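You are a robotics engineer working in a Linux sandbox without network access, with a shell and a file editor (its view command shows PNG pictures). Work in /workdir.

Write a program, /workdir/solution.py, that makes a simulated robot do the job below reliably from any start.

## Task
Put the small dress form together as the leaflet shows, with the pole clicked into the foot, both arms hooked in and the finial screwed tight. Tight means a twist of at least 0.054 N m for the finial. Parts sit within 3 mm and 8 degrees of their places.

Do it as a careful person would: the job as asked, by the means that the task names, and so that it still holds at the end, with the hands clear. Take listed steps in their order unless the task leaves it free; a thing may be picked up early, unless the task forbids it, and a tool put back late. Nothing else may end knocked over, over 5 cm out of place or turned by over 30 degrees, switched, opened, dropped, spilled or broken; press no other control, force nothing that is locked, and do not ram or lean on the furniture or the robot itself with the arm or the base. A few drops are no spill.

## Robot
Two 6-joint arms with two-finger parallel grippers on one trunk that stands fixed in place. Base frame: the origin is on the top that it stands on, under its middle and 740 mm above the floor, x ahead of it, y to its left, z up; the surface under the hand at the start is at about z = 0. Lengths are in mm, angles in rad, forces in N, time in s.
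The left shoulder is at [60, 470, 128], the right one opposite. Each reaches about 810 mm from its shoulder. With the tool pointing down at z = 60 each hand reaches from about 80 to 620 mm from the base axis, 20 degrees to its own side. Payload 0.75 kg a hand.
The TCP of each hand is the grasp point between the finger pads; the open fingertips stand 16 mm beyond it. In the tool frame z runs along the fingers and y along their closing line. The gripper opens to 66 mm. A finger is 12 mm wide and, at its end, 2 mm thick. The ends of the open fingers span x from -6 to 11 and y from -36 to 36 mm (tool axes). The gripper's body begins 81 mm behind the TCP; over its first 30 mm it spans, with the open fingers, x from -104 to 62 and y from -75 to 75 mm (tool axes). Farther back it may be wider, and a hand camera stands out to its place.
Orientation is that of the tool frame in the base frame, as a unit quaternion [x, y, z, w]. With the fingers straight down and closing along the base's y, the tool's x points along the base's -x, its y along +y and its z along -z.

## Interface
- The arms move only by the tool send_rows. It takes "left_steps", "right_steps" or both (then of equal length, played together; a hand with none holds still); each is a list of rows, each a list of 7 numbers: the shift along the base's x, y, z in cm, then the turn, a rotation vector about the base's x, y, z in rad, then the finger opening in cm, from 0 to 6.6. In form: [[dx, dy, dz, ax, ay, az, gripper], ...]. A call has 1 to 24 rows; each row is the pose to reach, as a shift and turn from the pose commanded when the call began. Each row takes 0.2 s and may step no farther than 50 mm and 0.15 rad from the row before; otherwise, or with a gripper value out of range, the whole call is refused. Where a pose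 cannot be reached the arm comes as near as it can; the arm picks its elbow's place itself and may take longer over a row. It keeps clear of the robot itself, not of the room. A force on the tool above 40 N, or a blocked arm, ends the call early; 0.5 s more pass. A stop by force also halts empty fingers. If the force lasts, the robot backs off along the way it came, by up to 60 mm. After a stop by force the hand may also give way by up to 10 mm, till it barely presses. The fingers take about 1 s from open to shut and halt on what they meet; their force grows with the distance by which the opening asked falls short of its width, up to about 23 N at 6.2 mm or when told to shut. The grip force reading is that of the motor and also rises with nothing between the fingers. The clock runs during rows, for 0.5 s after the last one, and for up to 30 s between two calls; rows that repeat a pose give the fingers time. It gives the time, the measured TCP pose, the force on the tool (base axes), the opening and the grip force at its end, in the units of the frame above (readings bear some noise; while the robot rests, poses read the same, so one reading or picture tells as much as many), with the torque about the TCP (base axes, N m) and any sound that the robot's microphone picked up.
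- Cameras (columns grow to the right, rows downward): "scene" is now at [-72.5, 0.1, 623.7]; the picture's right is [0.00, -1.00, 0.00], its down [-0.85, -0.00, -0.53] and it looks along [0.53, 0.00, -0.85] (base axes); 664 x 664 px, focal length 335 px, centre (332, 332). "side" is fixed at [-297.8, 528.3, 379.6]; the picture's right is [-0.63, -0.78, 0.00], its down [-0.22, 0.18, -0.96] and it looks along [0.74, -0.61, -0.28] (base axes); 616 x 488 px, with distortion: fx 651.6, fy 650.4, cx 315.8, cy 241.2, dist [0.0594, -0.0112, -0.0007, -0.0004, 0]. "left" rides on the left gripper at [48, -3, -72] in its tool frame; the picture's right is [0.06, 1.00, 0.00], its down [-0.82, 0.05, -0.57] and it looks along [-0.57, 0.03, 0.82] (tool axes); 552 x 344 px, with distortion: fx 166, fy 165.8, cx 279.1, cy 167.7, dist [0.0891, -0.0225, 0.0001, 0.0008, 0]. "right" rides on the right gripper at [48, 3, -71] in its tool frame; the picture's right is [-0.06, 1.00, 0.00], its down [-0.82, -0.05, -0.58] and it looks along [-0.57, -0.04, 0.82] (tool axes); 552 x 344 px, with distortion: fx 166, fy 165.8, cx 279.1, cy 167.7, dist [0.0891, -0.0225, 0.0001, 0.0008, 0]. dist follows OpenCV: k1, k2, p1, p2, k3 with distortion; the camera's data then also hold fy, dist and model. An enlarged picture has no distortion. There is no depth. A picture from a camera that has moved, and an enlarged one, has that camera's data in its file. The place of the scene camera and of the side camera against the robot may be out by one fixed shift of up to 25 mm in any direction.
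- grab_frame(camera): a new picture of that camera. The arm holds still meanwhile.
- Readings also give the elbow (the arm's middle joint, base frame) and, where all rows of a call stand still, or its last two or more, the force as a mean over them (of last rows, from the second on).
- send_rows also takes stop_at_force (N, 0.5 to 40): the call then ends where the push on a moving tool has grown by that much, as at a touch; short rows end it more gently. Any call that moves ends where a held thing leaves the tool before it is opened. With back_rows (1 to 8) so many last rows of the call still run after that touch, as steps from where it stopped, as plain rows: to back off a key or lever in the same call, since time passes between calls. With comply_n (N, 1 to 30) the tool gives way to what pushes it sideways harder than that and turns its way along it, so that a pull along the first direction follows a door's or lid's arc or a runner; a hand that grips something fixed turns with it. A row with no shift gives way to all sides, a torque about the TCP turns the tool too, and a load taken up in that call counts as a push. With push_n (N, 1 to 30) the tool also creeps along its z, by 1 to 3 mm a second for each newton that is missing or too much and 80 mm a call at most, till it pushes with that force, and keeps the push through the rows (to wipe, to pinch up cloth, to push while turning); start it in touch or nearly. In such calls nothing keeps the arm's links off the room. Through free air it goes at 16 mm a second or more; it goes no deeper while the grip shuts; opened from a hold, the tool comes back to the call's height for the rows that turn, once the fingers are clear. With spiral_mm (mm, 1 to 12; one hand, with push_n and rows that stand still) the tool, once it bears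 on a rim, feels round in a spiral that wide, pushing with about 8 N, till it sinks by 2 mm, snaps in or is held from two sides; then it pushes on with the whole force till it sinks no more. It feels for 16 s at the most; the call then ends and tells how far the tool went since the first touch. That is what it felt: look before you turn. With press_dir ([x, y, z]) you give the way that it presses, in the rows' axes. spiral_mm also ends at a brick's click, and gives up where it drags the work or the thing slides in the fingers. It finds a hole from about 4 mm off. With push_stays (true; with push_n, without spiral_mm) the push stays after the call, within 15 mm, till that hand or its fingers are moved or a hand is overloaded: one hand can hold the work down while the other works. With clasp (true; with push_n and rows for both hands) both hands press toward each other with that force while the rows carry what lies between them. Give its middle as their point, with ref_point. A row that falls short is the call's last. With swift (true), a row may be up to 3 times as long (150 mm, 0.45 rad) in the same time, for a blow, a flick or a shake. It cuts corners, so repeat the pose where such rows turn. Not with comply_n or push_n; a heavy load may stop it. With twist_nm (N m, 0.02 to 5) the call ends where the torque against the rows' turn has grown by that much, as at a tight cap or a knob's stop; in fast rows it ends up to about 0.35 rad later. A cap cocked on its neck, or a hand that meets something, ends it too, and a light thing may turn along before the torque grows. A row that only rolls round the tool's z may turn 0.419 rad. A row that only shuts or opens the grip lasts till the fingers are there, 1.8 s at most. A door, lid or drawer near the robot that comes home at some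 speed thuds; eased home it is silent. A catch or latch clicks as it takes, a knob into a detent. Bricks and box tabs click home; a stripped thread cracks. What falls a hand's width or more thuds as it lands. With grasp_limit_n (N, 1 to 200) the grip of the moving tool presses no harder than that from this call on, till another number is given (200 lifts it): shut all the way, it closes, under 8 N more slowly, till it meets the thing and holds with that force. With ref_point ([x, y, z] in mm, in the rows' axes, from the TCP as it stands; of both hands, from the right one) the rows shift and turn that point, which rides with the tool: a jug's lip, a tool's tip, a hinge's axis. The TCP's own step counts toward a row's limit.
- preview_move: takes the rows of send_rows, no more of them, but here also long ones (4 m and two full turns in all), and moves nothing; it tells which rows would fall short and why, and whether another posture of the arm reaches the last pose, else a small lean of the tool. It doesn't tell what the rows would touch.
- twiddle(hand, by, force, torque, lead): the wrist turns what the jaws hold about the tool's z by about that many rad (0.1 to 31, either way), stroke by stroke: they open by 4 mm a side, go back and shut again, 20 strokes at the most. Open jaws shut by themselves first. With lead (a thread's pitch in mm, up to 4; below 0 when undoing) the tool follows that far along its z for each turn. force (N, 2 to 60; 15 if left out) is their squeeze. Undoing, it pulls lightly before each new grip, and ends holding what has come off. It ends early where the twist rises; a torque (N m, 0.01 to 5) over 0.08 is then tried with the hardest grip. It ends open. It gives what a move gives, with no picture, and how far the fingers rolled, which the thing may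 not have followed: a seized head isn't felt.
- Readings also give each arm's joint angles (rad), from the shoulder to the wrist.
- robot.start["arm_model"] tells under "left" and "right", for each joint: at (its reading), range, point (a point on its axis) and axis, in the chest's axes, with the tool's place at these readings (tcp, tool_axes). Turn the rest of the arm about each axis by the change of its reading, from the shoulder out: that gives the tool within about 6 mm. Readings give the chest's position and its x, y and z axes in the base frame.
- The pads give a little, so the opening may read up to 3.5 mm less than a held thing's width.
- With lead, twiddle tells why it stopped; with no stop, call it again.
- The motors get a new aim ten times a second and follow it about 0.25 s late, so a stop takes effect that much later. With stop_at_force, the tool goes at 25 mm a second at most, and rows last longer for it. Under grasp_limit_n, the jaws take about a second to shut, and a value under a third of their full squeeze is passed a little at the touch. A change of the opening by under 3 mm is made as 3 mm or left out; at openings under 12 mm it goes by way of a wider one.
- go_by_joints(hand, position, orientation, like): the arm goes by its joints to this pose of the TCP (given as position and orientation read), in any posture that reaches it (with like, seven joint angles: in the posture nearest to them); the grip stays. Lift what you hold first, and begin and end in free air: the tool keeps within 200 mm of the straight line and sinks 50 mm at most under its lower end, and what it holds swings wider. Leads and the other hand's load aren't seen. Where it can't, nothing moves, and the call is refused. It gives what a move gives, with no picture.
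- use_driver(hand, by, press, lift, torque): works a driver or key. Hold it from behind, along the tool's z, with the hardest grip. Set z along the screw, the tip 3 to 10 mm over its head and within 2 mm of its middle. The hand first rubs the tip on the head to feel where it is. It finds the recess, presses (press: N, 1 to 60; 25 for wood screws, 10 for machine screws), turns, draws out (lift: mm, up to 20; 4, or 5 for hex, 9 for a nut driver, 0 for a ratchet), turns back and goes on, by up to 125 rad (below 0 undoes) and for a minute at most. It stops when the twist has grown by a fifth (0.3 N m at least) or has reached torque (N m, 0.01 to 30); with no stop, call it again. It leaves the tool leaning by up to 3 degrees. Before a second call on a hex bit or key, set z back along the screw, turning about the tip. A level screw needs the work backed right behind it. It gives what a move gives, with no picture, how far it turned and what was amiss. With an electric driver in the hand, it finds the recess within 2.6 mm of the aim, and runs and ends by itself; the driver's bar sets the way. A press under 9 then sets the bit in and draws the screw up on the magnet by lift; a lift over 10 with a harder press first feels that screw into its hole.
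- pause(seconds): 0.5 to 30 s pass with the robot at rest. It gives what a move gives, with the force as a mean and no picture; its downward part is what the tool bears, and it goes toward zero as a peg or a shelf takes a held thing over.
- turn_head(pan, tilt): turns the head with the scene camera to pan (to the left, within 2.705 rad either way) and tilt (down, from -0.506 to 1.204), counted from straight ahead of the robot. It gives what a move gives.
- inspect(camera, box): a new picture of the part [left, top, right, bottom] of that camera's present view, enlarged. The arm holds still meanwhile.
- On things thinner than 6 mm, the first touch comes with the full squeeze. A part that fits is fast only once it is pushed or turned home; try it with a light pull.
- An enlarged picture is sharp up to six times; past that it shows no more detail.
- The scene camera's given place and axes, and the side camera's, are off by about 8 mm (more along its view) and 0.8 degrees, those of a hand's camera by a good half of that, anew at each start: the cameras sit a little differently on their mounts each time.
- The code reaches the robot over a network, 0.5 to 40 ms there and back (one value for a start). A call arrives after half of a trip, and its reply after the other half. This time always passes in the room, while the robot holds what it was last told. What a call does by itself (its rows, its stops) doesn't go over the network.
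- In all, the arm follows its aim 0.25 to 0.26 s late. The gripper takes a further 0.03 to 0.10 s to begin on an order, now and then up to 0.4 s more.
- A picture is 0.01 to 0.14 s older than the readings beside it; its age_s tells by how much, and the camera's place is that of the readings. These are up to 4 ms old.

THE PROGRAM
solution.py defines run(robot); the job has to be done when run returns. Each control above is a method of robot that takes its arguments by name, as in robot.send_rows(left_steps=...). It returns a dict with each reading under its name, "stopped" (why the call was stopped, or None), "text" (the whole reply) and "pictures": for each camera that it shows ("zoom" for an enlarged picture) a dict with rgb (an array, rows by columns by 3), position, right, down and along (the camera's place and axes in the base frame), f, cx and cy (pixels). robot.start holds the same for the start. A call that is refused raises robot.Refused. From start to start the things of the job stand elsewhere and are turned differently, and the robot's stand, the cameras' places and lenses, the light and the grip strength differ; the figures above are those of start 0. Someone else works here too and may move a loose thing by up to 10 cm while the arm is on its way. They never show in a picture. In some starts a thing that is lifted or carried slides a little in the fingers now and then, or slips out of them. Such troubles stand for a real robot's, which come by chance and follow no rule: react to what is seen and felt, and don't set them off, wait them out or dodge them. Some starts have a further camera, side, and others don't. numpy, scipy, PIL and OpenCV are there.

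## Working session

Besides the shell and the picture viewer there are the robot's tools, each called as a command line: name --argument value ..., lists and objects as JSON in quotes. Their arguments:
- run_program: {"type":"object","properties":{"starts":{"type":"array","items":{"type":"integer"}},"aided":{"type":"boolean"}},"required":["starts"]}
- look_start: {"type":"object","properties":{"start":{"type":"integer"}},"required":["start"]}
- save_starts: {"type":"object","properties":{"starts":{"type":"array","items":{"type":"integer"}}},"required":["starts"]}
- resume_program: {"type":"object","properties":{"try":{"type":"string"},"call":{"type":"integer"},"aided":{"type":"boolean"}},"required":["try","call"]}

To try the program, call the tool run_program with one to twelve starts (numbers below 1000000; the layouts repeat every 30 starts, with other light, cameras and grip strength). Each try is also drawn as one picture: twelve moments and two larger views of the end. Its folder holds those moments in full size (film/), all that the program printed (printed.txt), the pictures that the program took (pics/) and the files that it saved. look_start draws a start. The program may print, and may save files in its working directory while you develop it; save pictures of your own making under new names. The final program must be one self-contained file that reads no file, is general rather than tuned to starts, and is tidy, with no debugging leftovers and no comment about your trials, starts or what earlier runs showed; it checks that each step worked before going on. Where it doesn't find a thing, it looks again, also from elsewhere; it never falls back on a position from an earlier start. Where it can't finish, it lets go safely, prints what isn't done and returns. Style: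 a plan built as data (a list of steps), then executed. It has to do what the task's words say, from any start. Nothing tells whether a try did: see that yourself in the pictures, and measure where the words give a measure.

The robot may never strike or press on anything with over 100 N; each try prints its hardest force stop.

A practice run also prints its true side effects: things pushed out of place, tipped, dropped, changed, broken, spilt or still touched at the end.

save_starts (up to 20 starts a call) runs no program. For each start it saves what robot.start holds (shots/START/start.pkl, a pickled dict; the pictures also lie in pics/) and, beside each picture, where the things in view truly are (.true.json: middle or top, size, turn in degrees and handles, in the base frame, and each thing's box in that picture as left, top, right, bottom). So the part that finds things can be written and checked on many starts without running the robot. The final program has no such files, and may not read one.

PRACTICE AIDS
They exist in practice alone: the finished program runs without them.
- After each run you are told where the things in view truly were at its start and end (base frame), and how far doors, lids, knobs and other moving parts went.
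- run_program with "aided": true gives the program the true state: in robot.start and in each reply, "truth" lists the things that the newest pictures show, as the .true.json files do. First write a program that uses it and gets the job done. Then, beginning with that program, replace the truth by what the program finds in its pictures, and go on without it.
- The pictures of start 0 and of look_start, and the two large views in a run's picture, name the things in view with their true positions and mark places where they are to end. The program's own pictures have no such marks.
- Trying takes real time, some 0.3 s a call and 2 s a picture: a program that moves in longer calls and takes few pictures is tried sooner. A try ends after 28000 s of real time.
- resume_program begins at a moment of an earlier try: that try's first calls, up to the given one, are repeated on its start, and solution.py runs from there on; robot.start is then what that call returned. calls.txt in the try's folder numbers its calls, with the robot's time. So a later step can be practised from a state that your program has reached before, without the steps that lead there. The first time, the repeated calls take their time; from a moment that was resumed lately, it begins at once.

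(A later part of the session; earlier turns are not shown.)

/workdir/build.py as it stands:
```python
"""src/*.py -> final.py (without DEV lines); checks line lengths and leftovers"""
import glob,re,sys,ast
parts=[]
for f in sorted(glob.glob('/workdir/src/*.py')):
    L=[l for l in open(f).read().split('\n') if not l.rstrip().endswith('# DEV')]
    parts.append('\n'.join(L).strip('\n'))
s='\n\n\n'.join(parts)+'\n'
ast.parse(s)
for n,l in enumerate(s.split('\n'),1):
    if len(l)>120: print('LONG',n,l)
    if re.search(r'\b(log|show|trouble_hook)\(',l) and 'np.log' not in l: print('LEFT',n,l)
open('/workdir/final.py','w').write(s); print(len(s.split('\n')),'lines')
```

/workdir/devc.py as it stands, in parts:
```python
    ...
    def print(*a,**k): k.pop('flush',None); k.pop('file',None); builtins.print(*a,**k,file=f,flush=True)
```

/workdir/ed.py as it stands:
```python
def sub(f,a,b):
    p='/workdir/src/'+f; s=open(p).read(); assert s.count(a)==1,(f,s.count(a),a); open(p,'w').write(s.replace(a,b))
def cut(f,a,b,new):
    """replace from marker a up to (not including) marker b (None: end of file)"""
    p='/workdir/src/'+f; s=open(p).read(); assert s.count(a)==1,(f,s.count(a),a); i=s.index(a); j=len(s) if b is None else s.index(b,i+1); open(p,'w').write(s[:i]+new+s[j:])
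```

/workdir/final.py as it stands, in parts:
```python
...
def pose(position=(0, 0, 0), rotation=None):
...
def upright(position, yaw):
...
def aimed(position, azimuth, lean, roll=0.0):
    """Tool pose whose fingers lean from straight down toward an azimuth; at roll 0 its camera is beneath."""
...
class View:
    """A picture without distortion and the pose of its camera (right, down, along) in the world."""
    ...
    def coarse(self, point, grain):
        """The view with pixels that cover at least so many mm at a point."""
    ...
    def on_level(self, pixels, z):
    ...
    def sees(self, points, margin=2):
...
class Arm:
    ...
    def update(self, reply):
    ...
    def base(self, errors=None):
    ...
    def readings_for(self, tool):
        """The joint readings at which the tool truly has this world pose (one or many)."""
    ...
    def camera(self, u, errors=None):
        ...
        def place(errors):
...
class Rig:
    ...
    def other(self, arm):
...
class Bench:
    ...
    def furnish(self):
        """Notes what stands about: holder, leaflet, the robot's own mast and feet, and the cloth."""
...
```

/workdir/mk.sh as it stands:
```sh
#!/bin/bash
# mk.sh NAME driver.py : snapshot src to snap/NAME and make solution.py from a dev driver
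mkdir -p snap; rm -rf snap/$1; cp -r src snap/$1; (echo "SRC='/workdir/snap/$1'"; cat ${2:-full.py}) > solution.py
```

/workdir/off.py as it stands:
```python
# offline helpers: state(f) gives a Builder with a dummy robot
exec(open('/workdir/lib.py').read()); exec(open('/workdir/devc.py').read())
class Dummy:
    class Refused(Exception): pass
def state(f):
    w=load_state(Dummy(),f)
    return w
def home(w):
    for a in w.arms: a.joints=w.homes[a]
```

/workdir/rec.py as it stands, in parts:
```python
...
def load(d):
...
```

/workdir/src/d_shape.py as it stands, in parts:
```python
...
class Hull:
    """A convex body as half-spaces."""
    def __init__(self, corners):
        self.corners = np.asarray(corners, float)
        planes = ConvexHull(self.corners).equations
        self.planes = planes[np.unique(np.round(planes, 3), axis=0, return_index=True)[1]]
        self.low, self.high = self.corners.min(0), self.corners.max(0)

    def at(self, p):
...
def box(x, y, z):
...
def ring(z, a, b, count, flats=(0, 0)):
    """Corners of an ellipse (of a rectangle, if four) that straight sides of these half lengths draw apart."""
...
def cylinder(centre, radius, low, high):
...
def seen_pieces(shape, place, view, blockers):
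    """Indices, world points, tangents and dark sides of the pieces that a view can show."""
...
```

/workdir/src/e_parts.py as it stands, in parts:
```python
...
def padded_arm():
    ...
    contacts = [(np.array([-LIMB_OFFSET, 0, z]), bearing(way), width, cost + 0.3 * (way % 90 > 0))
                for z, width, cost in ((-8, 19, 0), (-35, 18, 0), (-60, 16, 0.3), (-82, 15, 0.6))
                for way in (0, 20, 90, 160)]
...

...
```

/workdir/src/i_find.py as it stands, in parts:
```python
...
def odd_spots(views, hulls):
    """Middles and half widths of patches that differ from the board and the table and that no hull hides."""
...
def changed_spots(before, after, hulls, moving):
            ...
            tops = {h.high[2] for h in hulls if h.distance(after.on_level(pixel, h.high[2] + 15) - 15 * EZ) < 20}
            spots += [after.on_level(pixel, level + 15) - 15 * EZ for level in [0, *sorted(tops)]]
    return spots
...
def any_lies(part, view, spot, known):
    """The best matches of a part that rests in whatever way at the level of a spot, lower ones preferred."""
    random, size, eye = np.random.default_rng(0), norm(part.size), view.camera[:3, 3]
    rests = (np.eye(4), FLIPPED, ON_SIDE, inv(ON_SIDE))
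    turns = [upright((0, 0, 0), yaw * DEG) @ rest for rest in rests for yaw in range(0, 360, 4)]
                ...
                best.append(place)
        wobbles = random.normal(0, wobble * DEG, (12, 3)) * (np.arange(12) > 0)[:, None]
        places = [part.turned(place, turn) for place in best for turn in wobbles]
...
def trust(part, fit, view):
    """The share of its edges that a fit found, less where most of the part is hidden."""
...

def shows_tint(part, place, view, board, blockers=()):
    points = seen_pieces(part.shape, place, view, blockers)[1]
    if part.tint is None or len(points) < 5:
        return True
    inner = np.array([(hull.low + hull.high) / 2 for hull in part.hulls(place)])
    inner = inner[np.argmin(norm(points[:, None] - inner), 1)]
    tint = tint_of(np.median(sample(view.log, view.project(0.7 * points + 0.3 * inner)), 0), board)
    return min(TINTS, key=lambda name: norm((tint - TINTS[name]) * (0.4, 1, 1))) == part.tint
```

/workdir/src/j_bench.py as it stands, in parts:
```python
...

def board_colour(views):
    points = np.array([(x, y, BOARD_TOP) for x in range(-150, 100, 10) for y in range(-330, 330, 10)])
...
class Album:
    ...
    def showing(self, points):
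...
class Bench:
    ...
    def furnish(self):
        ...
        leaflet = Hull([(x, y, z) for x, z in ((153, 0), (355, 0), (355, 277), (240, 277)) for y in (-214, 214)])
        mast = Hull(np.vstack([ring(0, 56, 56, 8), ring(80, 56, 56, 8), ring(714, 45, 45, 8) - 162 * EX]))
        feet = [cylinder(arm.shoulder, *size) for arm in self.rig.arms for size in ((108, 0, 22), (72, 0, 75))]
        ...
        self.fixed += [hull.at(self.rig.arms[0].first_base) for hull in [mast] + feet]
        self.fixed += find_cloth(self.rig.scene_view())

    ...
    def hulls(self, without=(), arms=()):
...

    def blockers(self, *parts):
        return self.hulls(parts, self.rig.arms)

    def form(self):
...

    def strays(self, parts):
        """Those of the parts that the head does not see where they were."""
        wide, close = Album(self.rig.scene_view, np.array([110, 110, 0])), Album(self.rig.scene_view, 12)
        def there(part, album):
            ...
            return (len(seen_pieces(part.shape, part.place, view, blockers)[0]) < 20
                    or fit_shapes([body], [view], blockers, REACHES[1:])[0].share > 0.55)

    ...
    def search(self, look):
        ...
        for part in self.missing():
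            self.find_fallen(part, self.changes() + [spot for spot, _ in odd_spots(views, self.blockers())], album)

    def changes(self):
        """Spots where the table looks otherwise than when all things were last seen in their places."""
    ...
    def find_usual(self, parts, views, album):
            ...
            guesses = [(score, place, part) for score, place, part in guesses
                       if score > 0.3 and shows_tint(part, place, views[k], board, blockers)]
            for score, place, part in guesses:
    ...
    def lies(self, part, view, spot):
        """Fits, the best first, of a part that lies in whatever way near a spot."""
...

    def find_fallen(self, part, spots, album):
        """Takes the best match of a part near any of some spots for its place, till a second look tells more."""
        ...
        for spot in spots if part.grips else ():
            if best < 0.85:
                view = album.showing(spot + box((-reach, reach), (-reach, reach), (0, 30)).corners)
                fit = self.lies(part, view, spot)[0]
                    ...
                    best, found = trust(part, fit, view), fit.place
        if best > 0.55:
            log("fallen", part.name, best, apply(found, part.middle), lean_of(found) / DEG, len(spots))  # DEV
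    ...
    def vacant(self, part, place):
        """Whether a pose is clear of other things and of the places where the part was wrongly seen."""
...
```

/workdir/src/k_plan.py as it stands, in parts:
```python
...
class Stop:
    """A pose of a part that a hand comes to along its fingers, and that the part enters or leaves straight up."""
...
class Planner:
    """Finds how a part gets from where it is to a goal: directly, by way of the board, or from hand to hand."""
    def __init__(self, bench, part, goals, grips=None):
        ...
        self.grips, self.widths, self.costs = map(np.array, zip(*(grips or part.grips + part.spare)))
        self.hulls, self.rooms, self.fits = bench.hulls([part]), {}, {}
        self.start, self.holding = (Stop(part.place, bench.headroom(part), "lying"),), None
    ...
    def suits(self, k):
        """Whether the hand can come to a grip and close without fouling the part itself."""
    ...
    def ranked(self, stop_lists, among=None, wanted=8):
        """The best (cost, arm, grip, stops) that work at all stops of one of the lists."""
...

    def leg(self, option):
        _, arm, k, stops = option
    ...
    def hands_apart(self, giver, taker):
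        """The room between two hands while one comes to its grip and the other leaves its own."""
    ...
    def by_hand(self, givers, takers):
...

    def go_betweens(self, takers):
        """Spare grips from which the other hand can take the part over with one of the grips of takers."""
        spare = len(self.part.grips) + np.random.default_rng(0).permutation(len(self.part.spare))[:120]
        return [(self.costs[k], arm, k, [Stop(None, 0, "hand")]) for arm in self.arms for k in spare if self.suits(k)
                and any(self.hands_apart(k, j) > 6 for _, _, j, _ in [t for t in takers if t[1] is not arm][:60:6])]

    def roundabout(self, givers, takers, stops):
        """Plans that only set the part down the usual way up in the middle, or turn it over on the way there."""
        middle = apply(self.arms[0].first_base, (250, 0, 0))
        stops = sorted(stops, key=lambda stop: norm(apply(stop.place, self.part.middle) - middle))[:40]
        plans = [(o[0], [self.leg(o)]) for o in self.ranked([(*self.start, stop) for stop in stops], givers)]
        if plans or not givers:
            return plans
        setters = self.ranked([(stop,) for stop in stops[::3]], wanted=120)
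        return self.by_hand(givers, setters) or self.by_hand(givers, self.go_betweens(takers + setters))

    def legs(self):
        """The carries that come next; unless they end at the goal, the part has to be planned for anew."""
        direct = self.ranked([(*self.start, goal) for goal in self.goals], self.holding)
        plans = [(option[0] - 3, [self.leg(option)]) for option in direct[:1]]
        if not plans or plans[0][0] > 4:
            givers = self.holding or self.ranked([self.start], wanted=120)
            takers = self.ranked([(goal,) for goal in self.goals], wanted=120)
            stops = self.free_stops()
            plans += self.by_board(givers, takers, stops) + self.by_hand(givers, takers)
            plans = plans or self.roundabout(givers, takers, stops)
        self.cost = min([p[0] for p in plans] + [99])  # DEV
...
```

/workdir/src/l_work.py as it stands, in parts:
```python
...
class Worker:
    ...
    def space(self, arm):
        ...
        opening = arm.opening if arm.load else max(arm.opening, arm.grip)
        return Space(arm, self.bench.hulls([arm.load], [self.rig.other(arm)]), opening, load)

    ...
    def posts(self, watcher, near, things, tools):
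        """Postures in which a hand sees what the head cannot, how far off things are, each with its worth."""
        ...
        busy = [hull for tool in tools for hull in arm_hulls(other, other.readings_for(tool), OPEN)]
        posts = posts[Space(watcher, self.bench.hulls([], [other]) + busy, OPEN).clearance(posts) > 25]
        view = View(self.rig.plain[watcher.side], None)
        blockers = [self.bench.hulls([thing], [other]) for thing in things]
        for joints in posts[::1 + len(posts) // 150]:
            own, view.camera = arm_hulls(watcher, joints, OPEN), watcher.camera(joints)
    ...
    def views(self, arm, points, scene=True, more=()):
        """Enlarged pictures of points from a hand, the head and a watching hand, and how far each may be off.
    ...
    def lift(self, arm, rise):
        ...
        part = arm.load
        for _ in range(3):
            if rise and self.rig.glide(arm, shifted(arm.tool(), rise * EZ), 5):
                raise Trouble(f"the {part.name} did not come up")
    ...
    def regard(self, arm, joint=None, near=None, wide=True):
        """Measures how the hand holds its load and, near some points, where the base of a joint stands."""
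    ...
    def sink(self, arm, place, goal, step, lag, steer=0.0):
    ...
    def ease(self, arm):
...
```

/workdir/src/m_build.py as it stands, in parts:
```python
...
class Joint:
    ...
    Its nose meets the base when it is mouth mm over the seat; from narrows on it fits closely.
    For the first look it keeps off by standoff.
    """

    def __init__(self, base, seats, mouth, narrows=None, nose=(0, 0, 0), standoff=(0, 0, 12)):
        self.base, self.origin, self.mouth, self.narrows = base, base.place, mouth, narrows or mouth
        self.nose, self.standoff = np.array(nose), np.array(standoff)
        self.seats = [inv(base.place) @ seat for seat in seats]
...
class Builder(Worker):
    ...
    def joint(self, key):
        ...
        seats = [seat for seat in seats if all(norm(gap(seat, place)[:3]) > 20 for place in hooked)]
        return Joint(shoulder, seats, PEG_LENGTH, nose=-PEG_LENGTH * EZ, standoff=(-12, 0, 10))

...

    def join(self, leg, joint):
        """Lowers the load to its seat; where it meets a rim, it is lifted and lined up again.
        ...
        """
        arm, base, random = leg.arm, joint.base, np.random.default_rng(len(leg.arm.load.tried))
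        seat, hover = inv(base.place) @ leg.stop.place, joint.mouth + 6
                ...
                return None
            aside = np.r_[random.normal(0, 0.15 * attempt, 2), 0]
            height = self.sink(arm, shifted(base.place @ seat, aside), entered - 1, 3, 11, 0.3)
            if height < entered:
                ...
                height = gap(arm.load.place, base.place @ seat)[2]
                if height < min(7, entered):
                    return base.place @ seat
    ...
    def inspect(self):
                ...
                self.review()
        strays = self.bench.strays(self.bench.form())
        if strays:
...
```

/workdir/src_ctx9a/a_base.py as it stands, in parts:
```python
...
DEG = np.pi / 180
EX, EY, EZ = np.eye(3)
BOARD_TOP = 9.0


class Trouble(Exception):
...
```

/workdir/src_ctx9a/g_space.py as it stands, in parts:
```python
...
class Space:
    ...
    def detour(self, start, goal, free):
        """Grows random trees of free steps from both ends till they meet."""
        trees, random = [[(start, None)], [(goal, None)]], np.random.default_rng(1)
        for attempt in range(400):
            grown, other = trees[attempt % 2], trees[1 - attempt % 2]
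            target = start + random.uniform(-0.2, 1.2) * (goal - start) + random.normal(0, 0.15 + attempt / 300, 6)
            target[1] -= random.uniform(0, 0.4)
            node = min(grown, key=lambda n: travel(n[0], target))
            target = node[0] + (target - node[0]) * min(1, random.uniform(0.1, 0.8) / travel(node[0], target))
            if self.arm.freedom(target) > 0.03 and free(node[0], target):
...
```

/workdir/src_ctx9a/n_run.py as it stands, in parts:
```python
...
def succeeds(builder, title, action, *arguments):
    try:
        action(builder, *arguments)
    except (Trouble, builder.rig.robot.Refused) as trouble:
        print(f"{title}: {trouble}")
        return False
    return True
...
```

```bash
cd /workdir && export OMP_NUM_THREADS=1 OPENBLAS_NUM_THREADS=1 && cat > e1.py <<'E'
from ed import *
f='a_base.py'
sub(f,"BOARD_TOP = 9.0\n","BOARD_TOP = 9.0\nRANDOM = np.random.default_rng(0)\n")
f='d_shape.py'
sub(f,'''        self.corners = np.asarray(corners, float)
        planes = ConvexHull(self.corners).equations
''','''        hull = ConvexHull(corners)
        self.corners, planes = hull.points[np.sort(hull.vertices)], hull.equations
''')
f='g_space.py'
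sub(f,"trees, random = [[(start, None)], [(goal, None)]], np.random.default_rng(1)","trees = [[(start, None)], [(goal, None)]]")
sub(f,"start + random.uniform(-0.2, 1.2) * (goal - start) + random.normal(","start + RANDOM.uniform(-0.2, 1.2) * (goal - start) + RANDOM.normal(")
sub(f,"-= random.uniform(0, 0.4)","-= RANDOM.uniform(0, 0.4)")
sub(f,"min(1, random.uniform(0.1, 0.8)","min(1, RANDOM.uniform(0.1, 0.8)")
f='i_find.py'
sub(f,"            spots += [after.on_level(pixel, level + 15) - 15 * EZ for level in [0, *sorted(tops)]]","            spots += [after.on_level(pixel, level + 15) - 15 * EZ for level in [0, *sorted(tops)] if level < 270]")
sub(f,"    random, size, eye = np.random.default_rng(0), norm(part.size), view.camera[:3, 3]\n","    size, eye = norm(part.size), view.camera[:3, 3]\n")
sub(f,"wobbles = random.normal(","wobbles = RANDOM.normal(")
sub(f,'''def shows_tint(part, place, view, board, blockers=()):
    points = seen_pieces(part.shape, place, view, blockers)[1]
    if part.tint is None or len(points) < 5:
        return True
''','''def tint_at(part, place, view, board, blockers):
    """The name of the colour that a view shows inside the outline of a part."""
    points = seen_pieces(part.shape, place, view, blockers)[1]
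    if part.tint is None or len(points) < 5:
        return part.tint
''')
sub(f,"(0.4, 1, 1))) == part.tint","(0.4, 1, 1)))")
f='j_bench.py'
sub(f,'''def board_colour(views):''','''MAST = Hull(np.vstack([ring(0, 14, 14, 8), ring(714, 14, 14, 8) - 162 * EX]))
MAST_BERTH = Hull(np.vstack([ring(0, 56, 56, 8), ring(80, 56, 56, 8), ring(714, 45, 45, 8) - 162 * EX]))


def board_colour(views):''')
cut(f,"        mast = Hull(np.vstack([ring(0, 56","        self.fixed += find_cloth",'''        robot = [MAST, cylinder((0, 0), 52, 0, 50)]
        for x, y, _ in (arm.shoulder for arm in self.rig.arms):
            robot += [cylinder((x, y), 108, 0, 22), cylinder((x, y), 72, 0, 75)]
            robot.append(box((x - 215, x), (y - 72, y + 72), (0, 65)))
        self.fixed = [box((-14, 14), (-14, 14), (0, 28)).at(HOLDER), leaflet]
        self.fixed += [hull.at(self.rig.arms[0].first_base) for hull in robot]
''')
sub(f,'''    def blockers(self, *parts):
''','''    def obstacles(self, without=(), arms=()):
        """What a moving arm has to keep clear of."""
        return self.hulls(without, arms) + [MAST_BERTH.at(self.rig.arms[0].first_base)]

    def blockers(self, *parts):
''')
sub(f,"if score > 0.3 and shows_tint(part, place, views[k], board, blockers)]","if score > 0.3 and tint_at(part, place, views[k], board, blockers) == part.tint]")
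sub(f,'''            self.find_fallen(part, self.changes() + [spot for spot, _ in odd_spots(views, self.blockers())], album)
''','''            spots = self.changes() + [spot for spot, _ in odd_spots(views, self.blockers())]
            self.find_fallen(part, spots, album, board_colour(views))
''')
sub(f,"def find_fallen(self, part, spots, album):","def find_fallen(self, part, spots, album, board):")
cut(f,"            if best < 0.85:\n","        if best > 0.55:",'''            around = spot + box((-reach, reach), (-reach, reach), (0, 30)).corners
            if best < 0.85 and album.showing(around).sees(spot):
                view = album.showing(around)
                fit = self.lies(part, view, spot)[0]
                if (trust(part, fit, view) > best and fit.count > 18 and self.vacant(part, fit.place)
                        and tint_at(part, fit.place, view, board, self.blockers()) != "black"):
                    best, found = trust(part, fit, view), fit.place
''')
sub(f,'''    def strays(self, parts):
        """Those of the parts that the head does not see where they were."""''','''    def strays(self, parts, least=0.55):
        """Those of the parts of which the head sees less than a share of the edges where they were."""''')
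sub(f,"REACHES[1:])[0].share > 0.55)","REACHES[1:])[0].share > least)")
f='k_plan.py'
sub(f,"bench.hulls([part]), {}, {}","bench.obstacles([part]), {}, {}")
sub(f,'''    def leg(self, option):''','''    def choices(self, stop_lists):
        """Many good options for each of the arms."""
        return [option for arm in self.arms
                for option in self.ranked(stop_lists, [(0, arm, k, ()) for k in range(len(self.grips))], 80)]

    def leg(self, option):''')
cut(f,"    def go_betweens(self, takers):","    def legs(self):",'''    def go_betweens(self, takers):
        """Grips from which the other hand can take the part over with one of the grips of takers."""
        usual = len(self.part.grips)
        some = [*RANDOM.permutation(usual)[:120], *usual + RANDOM.permutation(len(self.part.spare))[:120]]
        return [(self.costs[k], arm, k, [Stop(None, 0, "hand")]) for arm in self.arms for k in some if self.suits(k)
                and any(self.hands_apart(k, j) > 6 for _, _, j, _ in [t for t in takers if t[1] is not arm][:60:6])]

    def roundabout(self, givers, takers, stops):
        """Plans that pass the part to and fro between the hands, or only set it down the usual way up."""
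        plans = self.by_hand(givers, self.go_betweens(takers))
        if plans:
            return plans
        middle = apply(self.arms[0].first_base, (250, 0, 0))
        stops = sorted(stops, key=lambda stop: norm(stop.place[:3, 3] - middle) + RANDOM.uniform(0, 150))[:40]
        plans = [(o[0], [self.leg(o)]) for o in self.ranked([(*self.start, stop) for stop in stops], givers)]
        if plans:
            return plans
        setters = self.choices([(stop,) for stop in stops[::3]])
        return self.by_hand(givers, setters) or self.by_hand(givers, self.go_betweens(setters))

''')
sub(f,'''self.ranked([self.start], wanted=120)
            takers = self.ranked([(goal,) for goal in self.goals], wanted=120)
''','''self.choices([self.start])
            takers = self.choices([(goal,) for goal in self.goals])
''')
sub(f,"plans = plans or self.roundabout(givers, takers, stops)","plans = plans or givers and self.roundabout(givers, takers, stops)")
f='l_work.py'
sub(f,"self.bench.hulls([arm.load], [self.rig.other(arm)])","self.bench.obstacles([arm.load], [self.rig.other(arm)])")
sub(f,"Space(watcher, self.bench.hulls([], [other]) + busy","Space(watcher, self.bench.obstacles([], [other]) + busy")
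sub(f,"for joints in posts[::1 + len(posts) // 150]:","for joints in RANDOM.permutation(posts)[:150]:")
f='m_build.py'
sub(f,'''    For the first look it keeps off by standoff.
''','''    For the first look it keeps off by standoff. It has met the rim when it lags so many mm behind its aim.
''')
sub(f,'''standoff=(0, 0, 12)):
''','''standoff=(0, 0, 12), lag=11):
''')
sub(f,"self.nose, self.standoff = np.array(nose), np.array(standoff)","self.nose, self.standoff, self.lag = np.array(nose), np.array(standoff), lag")
sub(f,"standoff=(-12, 0, 10))","standoff=(-12, 0, 10), lag=6)")
sub(f,'''    def join(self, leg, joint):''','''    def bed(self, arm, seat, height, entered):
        """Pushes a load that has entered down to its seat, and rights it if it cants; gives the height it has then."""
        for round_ in range(4):
            if round_ or height > 3:
                self.ease(arm)
                self.sink(arm, seat, min(2, height - 0.1), 12 if height < 30 else 20, 13)
            self.ease(arm)
            self.regard(arm, wide=False)
            miss = gap(arm.load.place, seat)
            height = miss[2]
            if height > entered or (height < 3.5 and norm(miss[3:5]) < 3.5 * DEG):
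                break
        return height

    def join(self, leg, joint):''')
sub(f,"arm, base, random = leg.arm, joint.base, np.random.default_rng(len(leg.arm.load.tried))","arm, base = leg.arm, joint.base")
sub(f,"np.r_[random.normal(0, 0.15","np.r_[RANDOM.normal(0, 0.15")
sub(f,"entered - 1, 3, 11, 0.3)","entered - 1, 3, joint.lag, 0.3)")
cut(f,"                for _ in range(3):\n                    if height > 3:","                if height < min(7, entered):",'''                height = self.bed(arm, base.place @ seat, height, entered)
''')
sub(f,"strays = self.bench.strays(self.bench.form())","strays = self.bench.strays(self.bench.form(), 0.35)")
f='n_run.py'
sub(f,'''    try:
        action(builder, *arguments)
    except (Trouble, builder.rig.robot.Refused) as trouble:
''','''    """Tries a step. Whatever breaks it off, the hands still have to be brought to safety afterwards."""
    try:
        action(builder, *arguments)
    except Exception as trouble:
        if not isinstance(trouble, (Trouble, builder.rig.robot.Refused)): log("Traceback", __import__("traceback").format_exc())  # DEV
''')
E
python3 e1.py && grep -n "shows_tint" src/* ; cat > t18.py <<'E'
exec(open('/workdir/t_drop.py').read().split("if __name__")[0])
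P={}
for f in ('odd1','odd2'): P.update(pickle.load(open('drops_%s.pkl'%f,'rb')))
out=[]
for n,r,t in records(['odd']):
    if n not in P: continue
    w=setup(n,r); part=w.parts[r['key']]; v=View(*r['close'][1]); board=board_colour([View(*x) for x in r['wide']])
    out.append('%s:%s'%(r['key'],tint_at(part,P[n],v,board,w.bench.blockers())))
print(sorted(out))
E
python3 t18.py; (timeout 500 python3 t_dplan.py odd1 > o1.txt 2>&1 &  timeout 500 python3 t_dplan.py odd2 > o2.txt 2>&1; wait); cat o1.txt o2.txt | sed 's/\[.*\]//' | grep -v ":[lr]-goal[0-9]* [0-9]*s"
```

```text
['chest:cream', 'chest:cream', 'chest:cream', 'chest:cream', 'finial:wood', 'finial:wood', 'finial:wood', 'first arm:board', 'first arm:board', 'first arm:cream', 'hip:board', 'hip:cream', 'hip:cream', 'hip:cream', 'neck:board', 'neck:cream', 'neck:cream', 'neck:cream', 'neck:cream', 'neck:cream', 'plate:brass', 'plate:brass', 'pole:None', 'pole:None', 'second arm:cream', 'second arm:cream', 'second arm:cream', 'second arm:cream', 'second arm:cream', 'second arm:cream', 'shoulder:cream', 'shoulder:cream', 'shoulder:cream', 'stem:wood', 'stem:wood', 'stem:wood', 'stem:wood', 'stem:wood', 'waist:cream', 'waist:cream', 'waist:cream']
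60/d4 chest 75  5:r-air34>l-goal56 2s 
61/d1 stem 103  6:r-air32>l-goal32 4s 
61/d2 hip 87  4:l-air38>r-goal58 3s 
62/d4 chest 75  4:r-air34>l-goal56 2s 
62/d7 second arm 92  5:l-air18>r-goal19 3s 
63/d2 hip 179  5:l-air58>r-hand38 | 4:r-air38>l-goal58 6s 
63/d3 waist 101  6:r-air27>l-goal54 4s 
63/d5 shoulder 176  4:l-air56>r-hand27 | 3:r-air27>l-goal56 7s 
63/d8 neck 180  4:l-air33>r-goal31 4s 
64/d7 second arm 88  6:l-air16>r-goal19 3s 
66/d4 chest 151  6:r-air56>l-hand34 | 2:l-air34>r-goal56 5s 
67/d5 shoulder 180  5:l-air56>r-hand27 | 2:r-air27>l-goal56 9s 
67/d7 second arm 101  5:r-air18>l-goal15 3s 
70/d6 first arm 88  6:l-air15>r-goal19 4s 
71/d10 finial 123  5:l-air27>r-goal27 6s 
71/d6 first arm 96  4:l-air18>r-goal19 3s 
71/d7 second arm 100  4:r-air15>l-goal19 4s 
```

```bash
cd /workdir && cat t_plan.py | head -40; cat truth.py | head -20
```

```text
src=open('t_find.py').read(); exec(src[:src.index('ims=[]')])
from truth import truth
def world_of(st):
    """bench from truth"""
    T=truth(st); foot=np.array([t for t in T if 'foot' in t['name']][0]['centre'])*(1,1,0)
    rig=FakeRig('runs/015_start7')
    for a in rig.arms: a.first_base=pose(-foot); a.joints=a.readings_for(aimed(np.array((230,a.sign*400,330))-foot,0,0))
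    b=Bench(rig); b.furnish(); b.fixed=b.fixed[:7]; rig.scene_camera=pose(np.array((-72,0,624))-foot)
    for k,p in b.parts.items():
        if 'arm' in k:
            p.place=pose((-112,-50,18.7),np.c_[-EX,-EZ,-EY]) if k=='second arm' else pose((98,50,18.7),np.c_[EX,-EZ,EY]); continue
        t=[t for t in T if p.name in t['name']]
        if not t: p.place=None; continue
        t=t[0]; p.place=upright(np.array(t['centre'])-foot,t['yaw']*DEG)@pose(-p.middle)
    return b
def desc(l,part):
    out=''
    for T in (part.place@l.grip,l.stop.place@l.grip):
        d=T[:3,2]; out+=' %4.0f/%2.0f%s'%(np.arctan2(d[1],d[0])/DEG,np.arccos(-d[2])/DEG,'^' if T[2,0]>0 else '_')
    part.place=l.stop.place
    return l.arm.side[0]+out+' '+l.stop.kind+' w%d %s'%(l.width,l.grip[:3,3].round().astype(int))
if __name__=='__main__':
  for st in map(int,sys.argv[2:]):
    b=world_of(st); P=b.parts; print('start',st,-b.rig.arms[0].first_base[:2,3]); z=54
    for k in ('pole','stem','hip','waist','chest','shoulder','first arm','second arm','neck','plate'):
        p=P[k]; t=time.time()
        if p.place is None: z+=p.height; continue
        if k=='pole': goals=[Stop(upright((0,0,26),np.pi/2)@u,45,'goal') for u in p.turns()]
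        elif 'arm' in k: goals=[Stop(upright((0,s*31,z),-s*np.pi/2),25,'goal') for s in (1,-1) if not(k=='second arm' and P['first arm'].place[1,3]*s>0)]
        else: goals=[Stop(upright((0,0,z),np.pi/2)@u,262-z,'goal') for u in p.turns()]; z+=p.height
        out=[];cost=None
        try:
            for _ in range(3):
                pl=Planner(b,p,goals); L=pl.legs() or (_ for _ in ()).throw(Trouble()); out+=[desc(l,p) for l in L]; cost=pl.cost if cost is None else cost
                if L[-1].stop.kind=='goal': break
        except Trouble as e: out.append('NONE'); p.place=goals[0].place
        if sys.argv[1]=='all' or len(out)>1 or cost is None or cost>2: print('  %-10s %.0fs c%.1f'%(k,time.time()-t,cost or 0),' | '.join(out),flush=True)
import json,glob,pickle,numpy as np
def truth(s):
    T={}
    for cam in ['scene','side','left','right']:
        try: d=json.load(open(f'/workdir/shots/{s}/pics/000_{cam}.true.json'))
        except Exception: continue
        for t in d['things']:
            key=(t['name'],tuple(t['centre']))
            T.setdefault(key,t)
    return list(T.values())
```

```bash
cd /workdir && export OMP_NUM_THREADS=1 OPENBLAS_NUM_THREADS=1 && cat > t_plan.py <<'E'
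# offline: plans of all parts for layouts (from truth), legs played through.  t_plan.py 0 1 2 ...
exec(open('/workdir/off.py').read())
from truth import truth
order=['pole','stem','hip','waist','chest','shoulder','second arm','first arm','neck','plate','finial']
def world_of(st):
    w=state('034_start107/p4'); T=truth(st); foot=np.array([t for t in T if 'foot' in t['name']][0]['centre'])*(1,1,0)
    for a in w.arms:
        a.first_base=pose(-foot); a.errors=a.errors*0; w.homes[a]=a.readings_for(aimed(np.array((230,a.sign*400,330))-foot,0,0))
    home(w); w.rig.scene_camera=pose(np.array((-72,0,624))-foot); w.rig.scene_view=lambda:None
    globals()['find_cloth']=lambda v:[]; w.bench.furnish()
    for k,p in w.parts.items():
        if 'arm' in k or k in('pole','foot'): continue
        t=[t for t in T if p.name in t['name']]
        p.place=upright(np.array(t[0]['centre'])-foot,t[0]['yaw']*DEG)@pose(-p.middle) if t else None
    w.parts['foot'].fitted=True
    return w
def play(w,key):
    part=w.parts[key]; j=w.joint(key); out=[]; t0=time.time()
    for rnd in range(6):
        pl=Planner(w.bench,part,[Stop(p,j.mouth+12,'goal') for p in j.places()]); legs=pl.legs()
        out.append('%.0f:'%pl.cost+'>'.join(l.arm.side[0]+'-'+l.stop.kind+str(int(l.width)) for l in legs))
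        for a in w.arms: a.load=None
        if not legs or legs[-1].stop.kind=='goal': break
        part.place=[l.stop.place for l in legs if l.stop.place is not None][-1]; l=legs[-1]
        if l.stop.kind=='hand': l.arm.load=part; l.arm.held=inv(l.grip); l.arm.opening=l.width-1.5
    ok=legs and legs[-1].stop.kind=='goal'; part.place=legs[-1].stop.place if ok else j.places()[0]; part.fitted=True
    return '' if ok and len(out)==1 and len(legs)==1 else key.split()[0]+' '+'|'.join(out)+('' if ok else ' NONE')+(' %.0fs'%(time.time()-t0) if time.time()-t0>9 else '')
if __name__=='__main__':
  for st in map(int,sys.argv[1:]):
    w=world_of(st); o=[]
    for k in order:
        if w.parts[k].place is None: w.parts[k].place=w.joint(k).places()[0]; w.parts[k].fitted=True; o.append(k+'?'); continue
        o.append(play(w,k))
    print(st,'; '.join(x for x in o if x),flush=True)
E
(timeout 570 python3 t_plan.py $(seq 0 14) > o1.txt 2>&1 &  timeout 570 python3 t_plan.py $(seq 15 29) > o2.txt 2>&1; wait); cat o1.txt o2.txt
```

```text
0 second 6:l-air43>r-goal15; first 7:r-air43>l-goal15
1 second 6:l-air43>r-goal15; first 7:r-air43>l-goal15
2 second 6:l-air43>r-goal15; first 7:r-air43>l-goal15
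3 second 12:l-air43>r-goal15; first 6:r-air43>l-goal16
4 second 6:l-air43>r-goal15; first 7:r-air43>l-goal15
5 second 5:l-air43>r-goal15; first 7:r-air43>l-goal15
6 hip 3:l-lying58|-1:l-goal58; second 6:l-air43>r-goal15; first 7:r-air43>l-goal15; plate 12:l-lying27|1:r-goal27
7 second 5:l-air43>r-goal15; first 7:r-air43>l-goal15
8 second 12:l-air43>r-goal15; first 6:r-air43>l-goal16
9 second 5:l-air43>r-goal15; first 7:r-air43>l-goal15
10 hip 6:l-lying58|-0:r-goal58; second 12:l-air43>r-goal15; first 6:r-air43>l-goal16
11 second 7:l-air43>r-goal15; first 7:r-air43>l-goal16
12 second 5:l-air43>r-goal15; first 7:r-air43>l-goal15
13 stem 4:r-lying32|-1:r-goal32 10s; second 12:l-air43>r-goal15; first 6:r-air43>l-goal16
14 second 6:l-air43>r-goal15; first 7:r-air43>l-goal15
15 second 12:l-air43>r-goal15; first 6:r-air43>l-goal16
16 second 7:l-air43>r-goal15; first 7:r-air43>l-goal16
17 second 12:l-air43>r-goal15; first 6:r-air43>l-goal16
18 second 7:l-air43>r-goal15; first 7:r-air43>l-goal16
19 second 6:l-air43>r-goal15; first 7:r-air43>l-goal15
20 second 6:l-air43>r-goal15; first 7:r-air43>l-goal16
21 waist 4:r-lying54|-1:r-goal54; second 7:l-air43>r-goal15; first 7:r-air43>l-goal16
22 second 12:l-air43>r-goal15; first 6:r-air43>l-goal16
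23 second 12:l-air43>r-goal15; first 6:r-air43>l-goal16
24 waist 5:r-lying54|-0:r-goal54; second 12:l-air43>r-goal15; first 6:r-air43>l-goal16
25 second 12:l-air43>r-goal15; first 6:r-air43>l-goal16
26 second 12:l-air43>r-goal15; first 6:r-air43>l-goal16
27 second 12:l-air43>r-goal15; first 6:r-air43>l-goal16
28 second 12:l-air43>r-goal15; first 6:r-air43>l-goal16
29 second 12:l-air43>r-goal15; first 6:r-air43>l-goal16
```

```bash
cd /workdir && export OMP_NUM_THREADS=1 OPENBLAS_NUM_THREADS=1 && cat runs/03[124]_start*/log.txt runs/03[124]_start*/printed.txt 2>/dev/null | grep -o "plan padded.*" | grep -o "'air', [0-9]*\|'goal', [0-9]*" | paste -sd' ' | sed "s/'air', /\na/g; s/'goal', / g/g" | sort | uniq -c | sort -rn | head; python3 - <<'E'
from ed import *
sub('e_parts.py',"(-82, 15, 0.6))","(-82, 15, 2.0))")
E
python3 t_plan.py 0 3 5 11
```

```text
     15 a43  g15 
     13 a43  g16 
      7 a18  g19 
      1 a43  g15
      1 a18  g19  g19 
      1 a16  g19 
      1 a16  g18 
      1 a15  g19 
      1 
0 second 6:l-air43>r-goal16; first 6:r-air43>l-goal16
3 second 9:l-air43>r-goal16; first 6:r-air43>l-goal16
5 second 6:l-air43>r-goal16; first 6:r-air43>l-goal16
11 second 7:l-air43>r-goal16; first 7:r-air43>l-goal16
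```

```bash
cd /workdir
python3 build.py; ./mk.sh 035
```

```text
2587 lines
```

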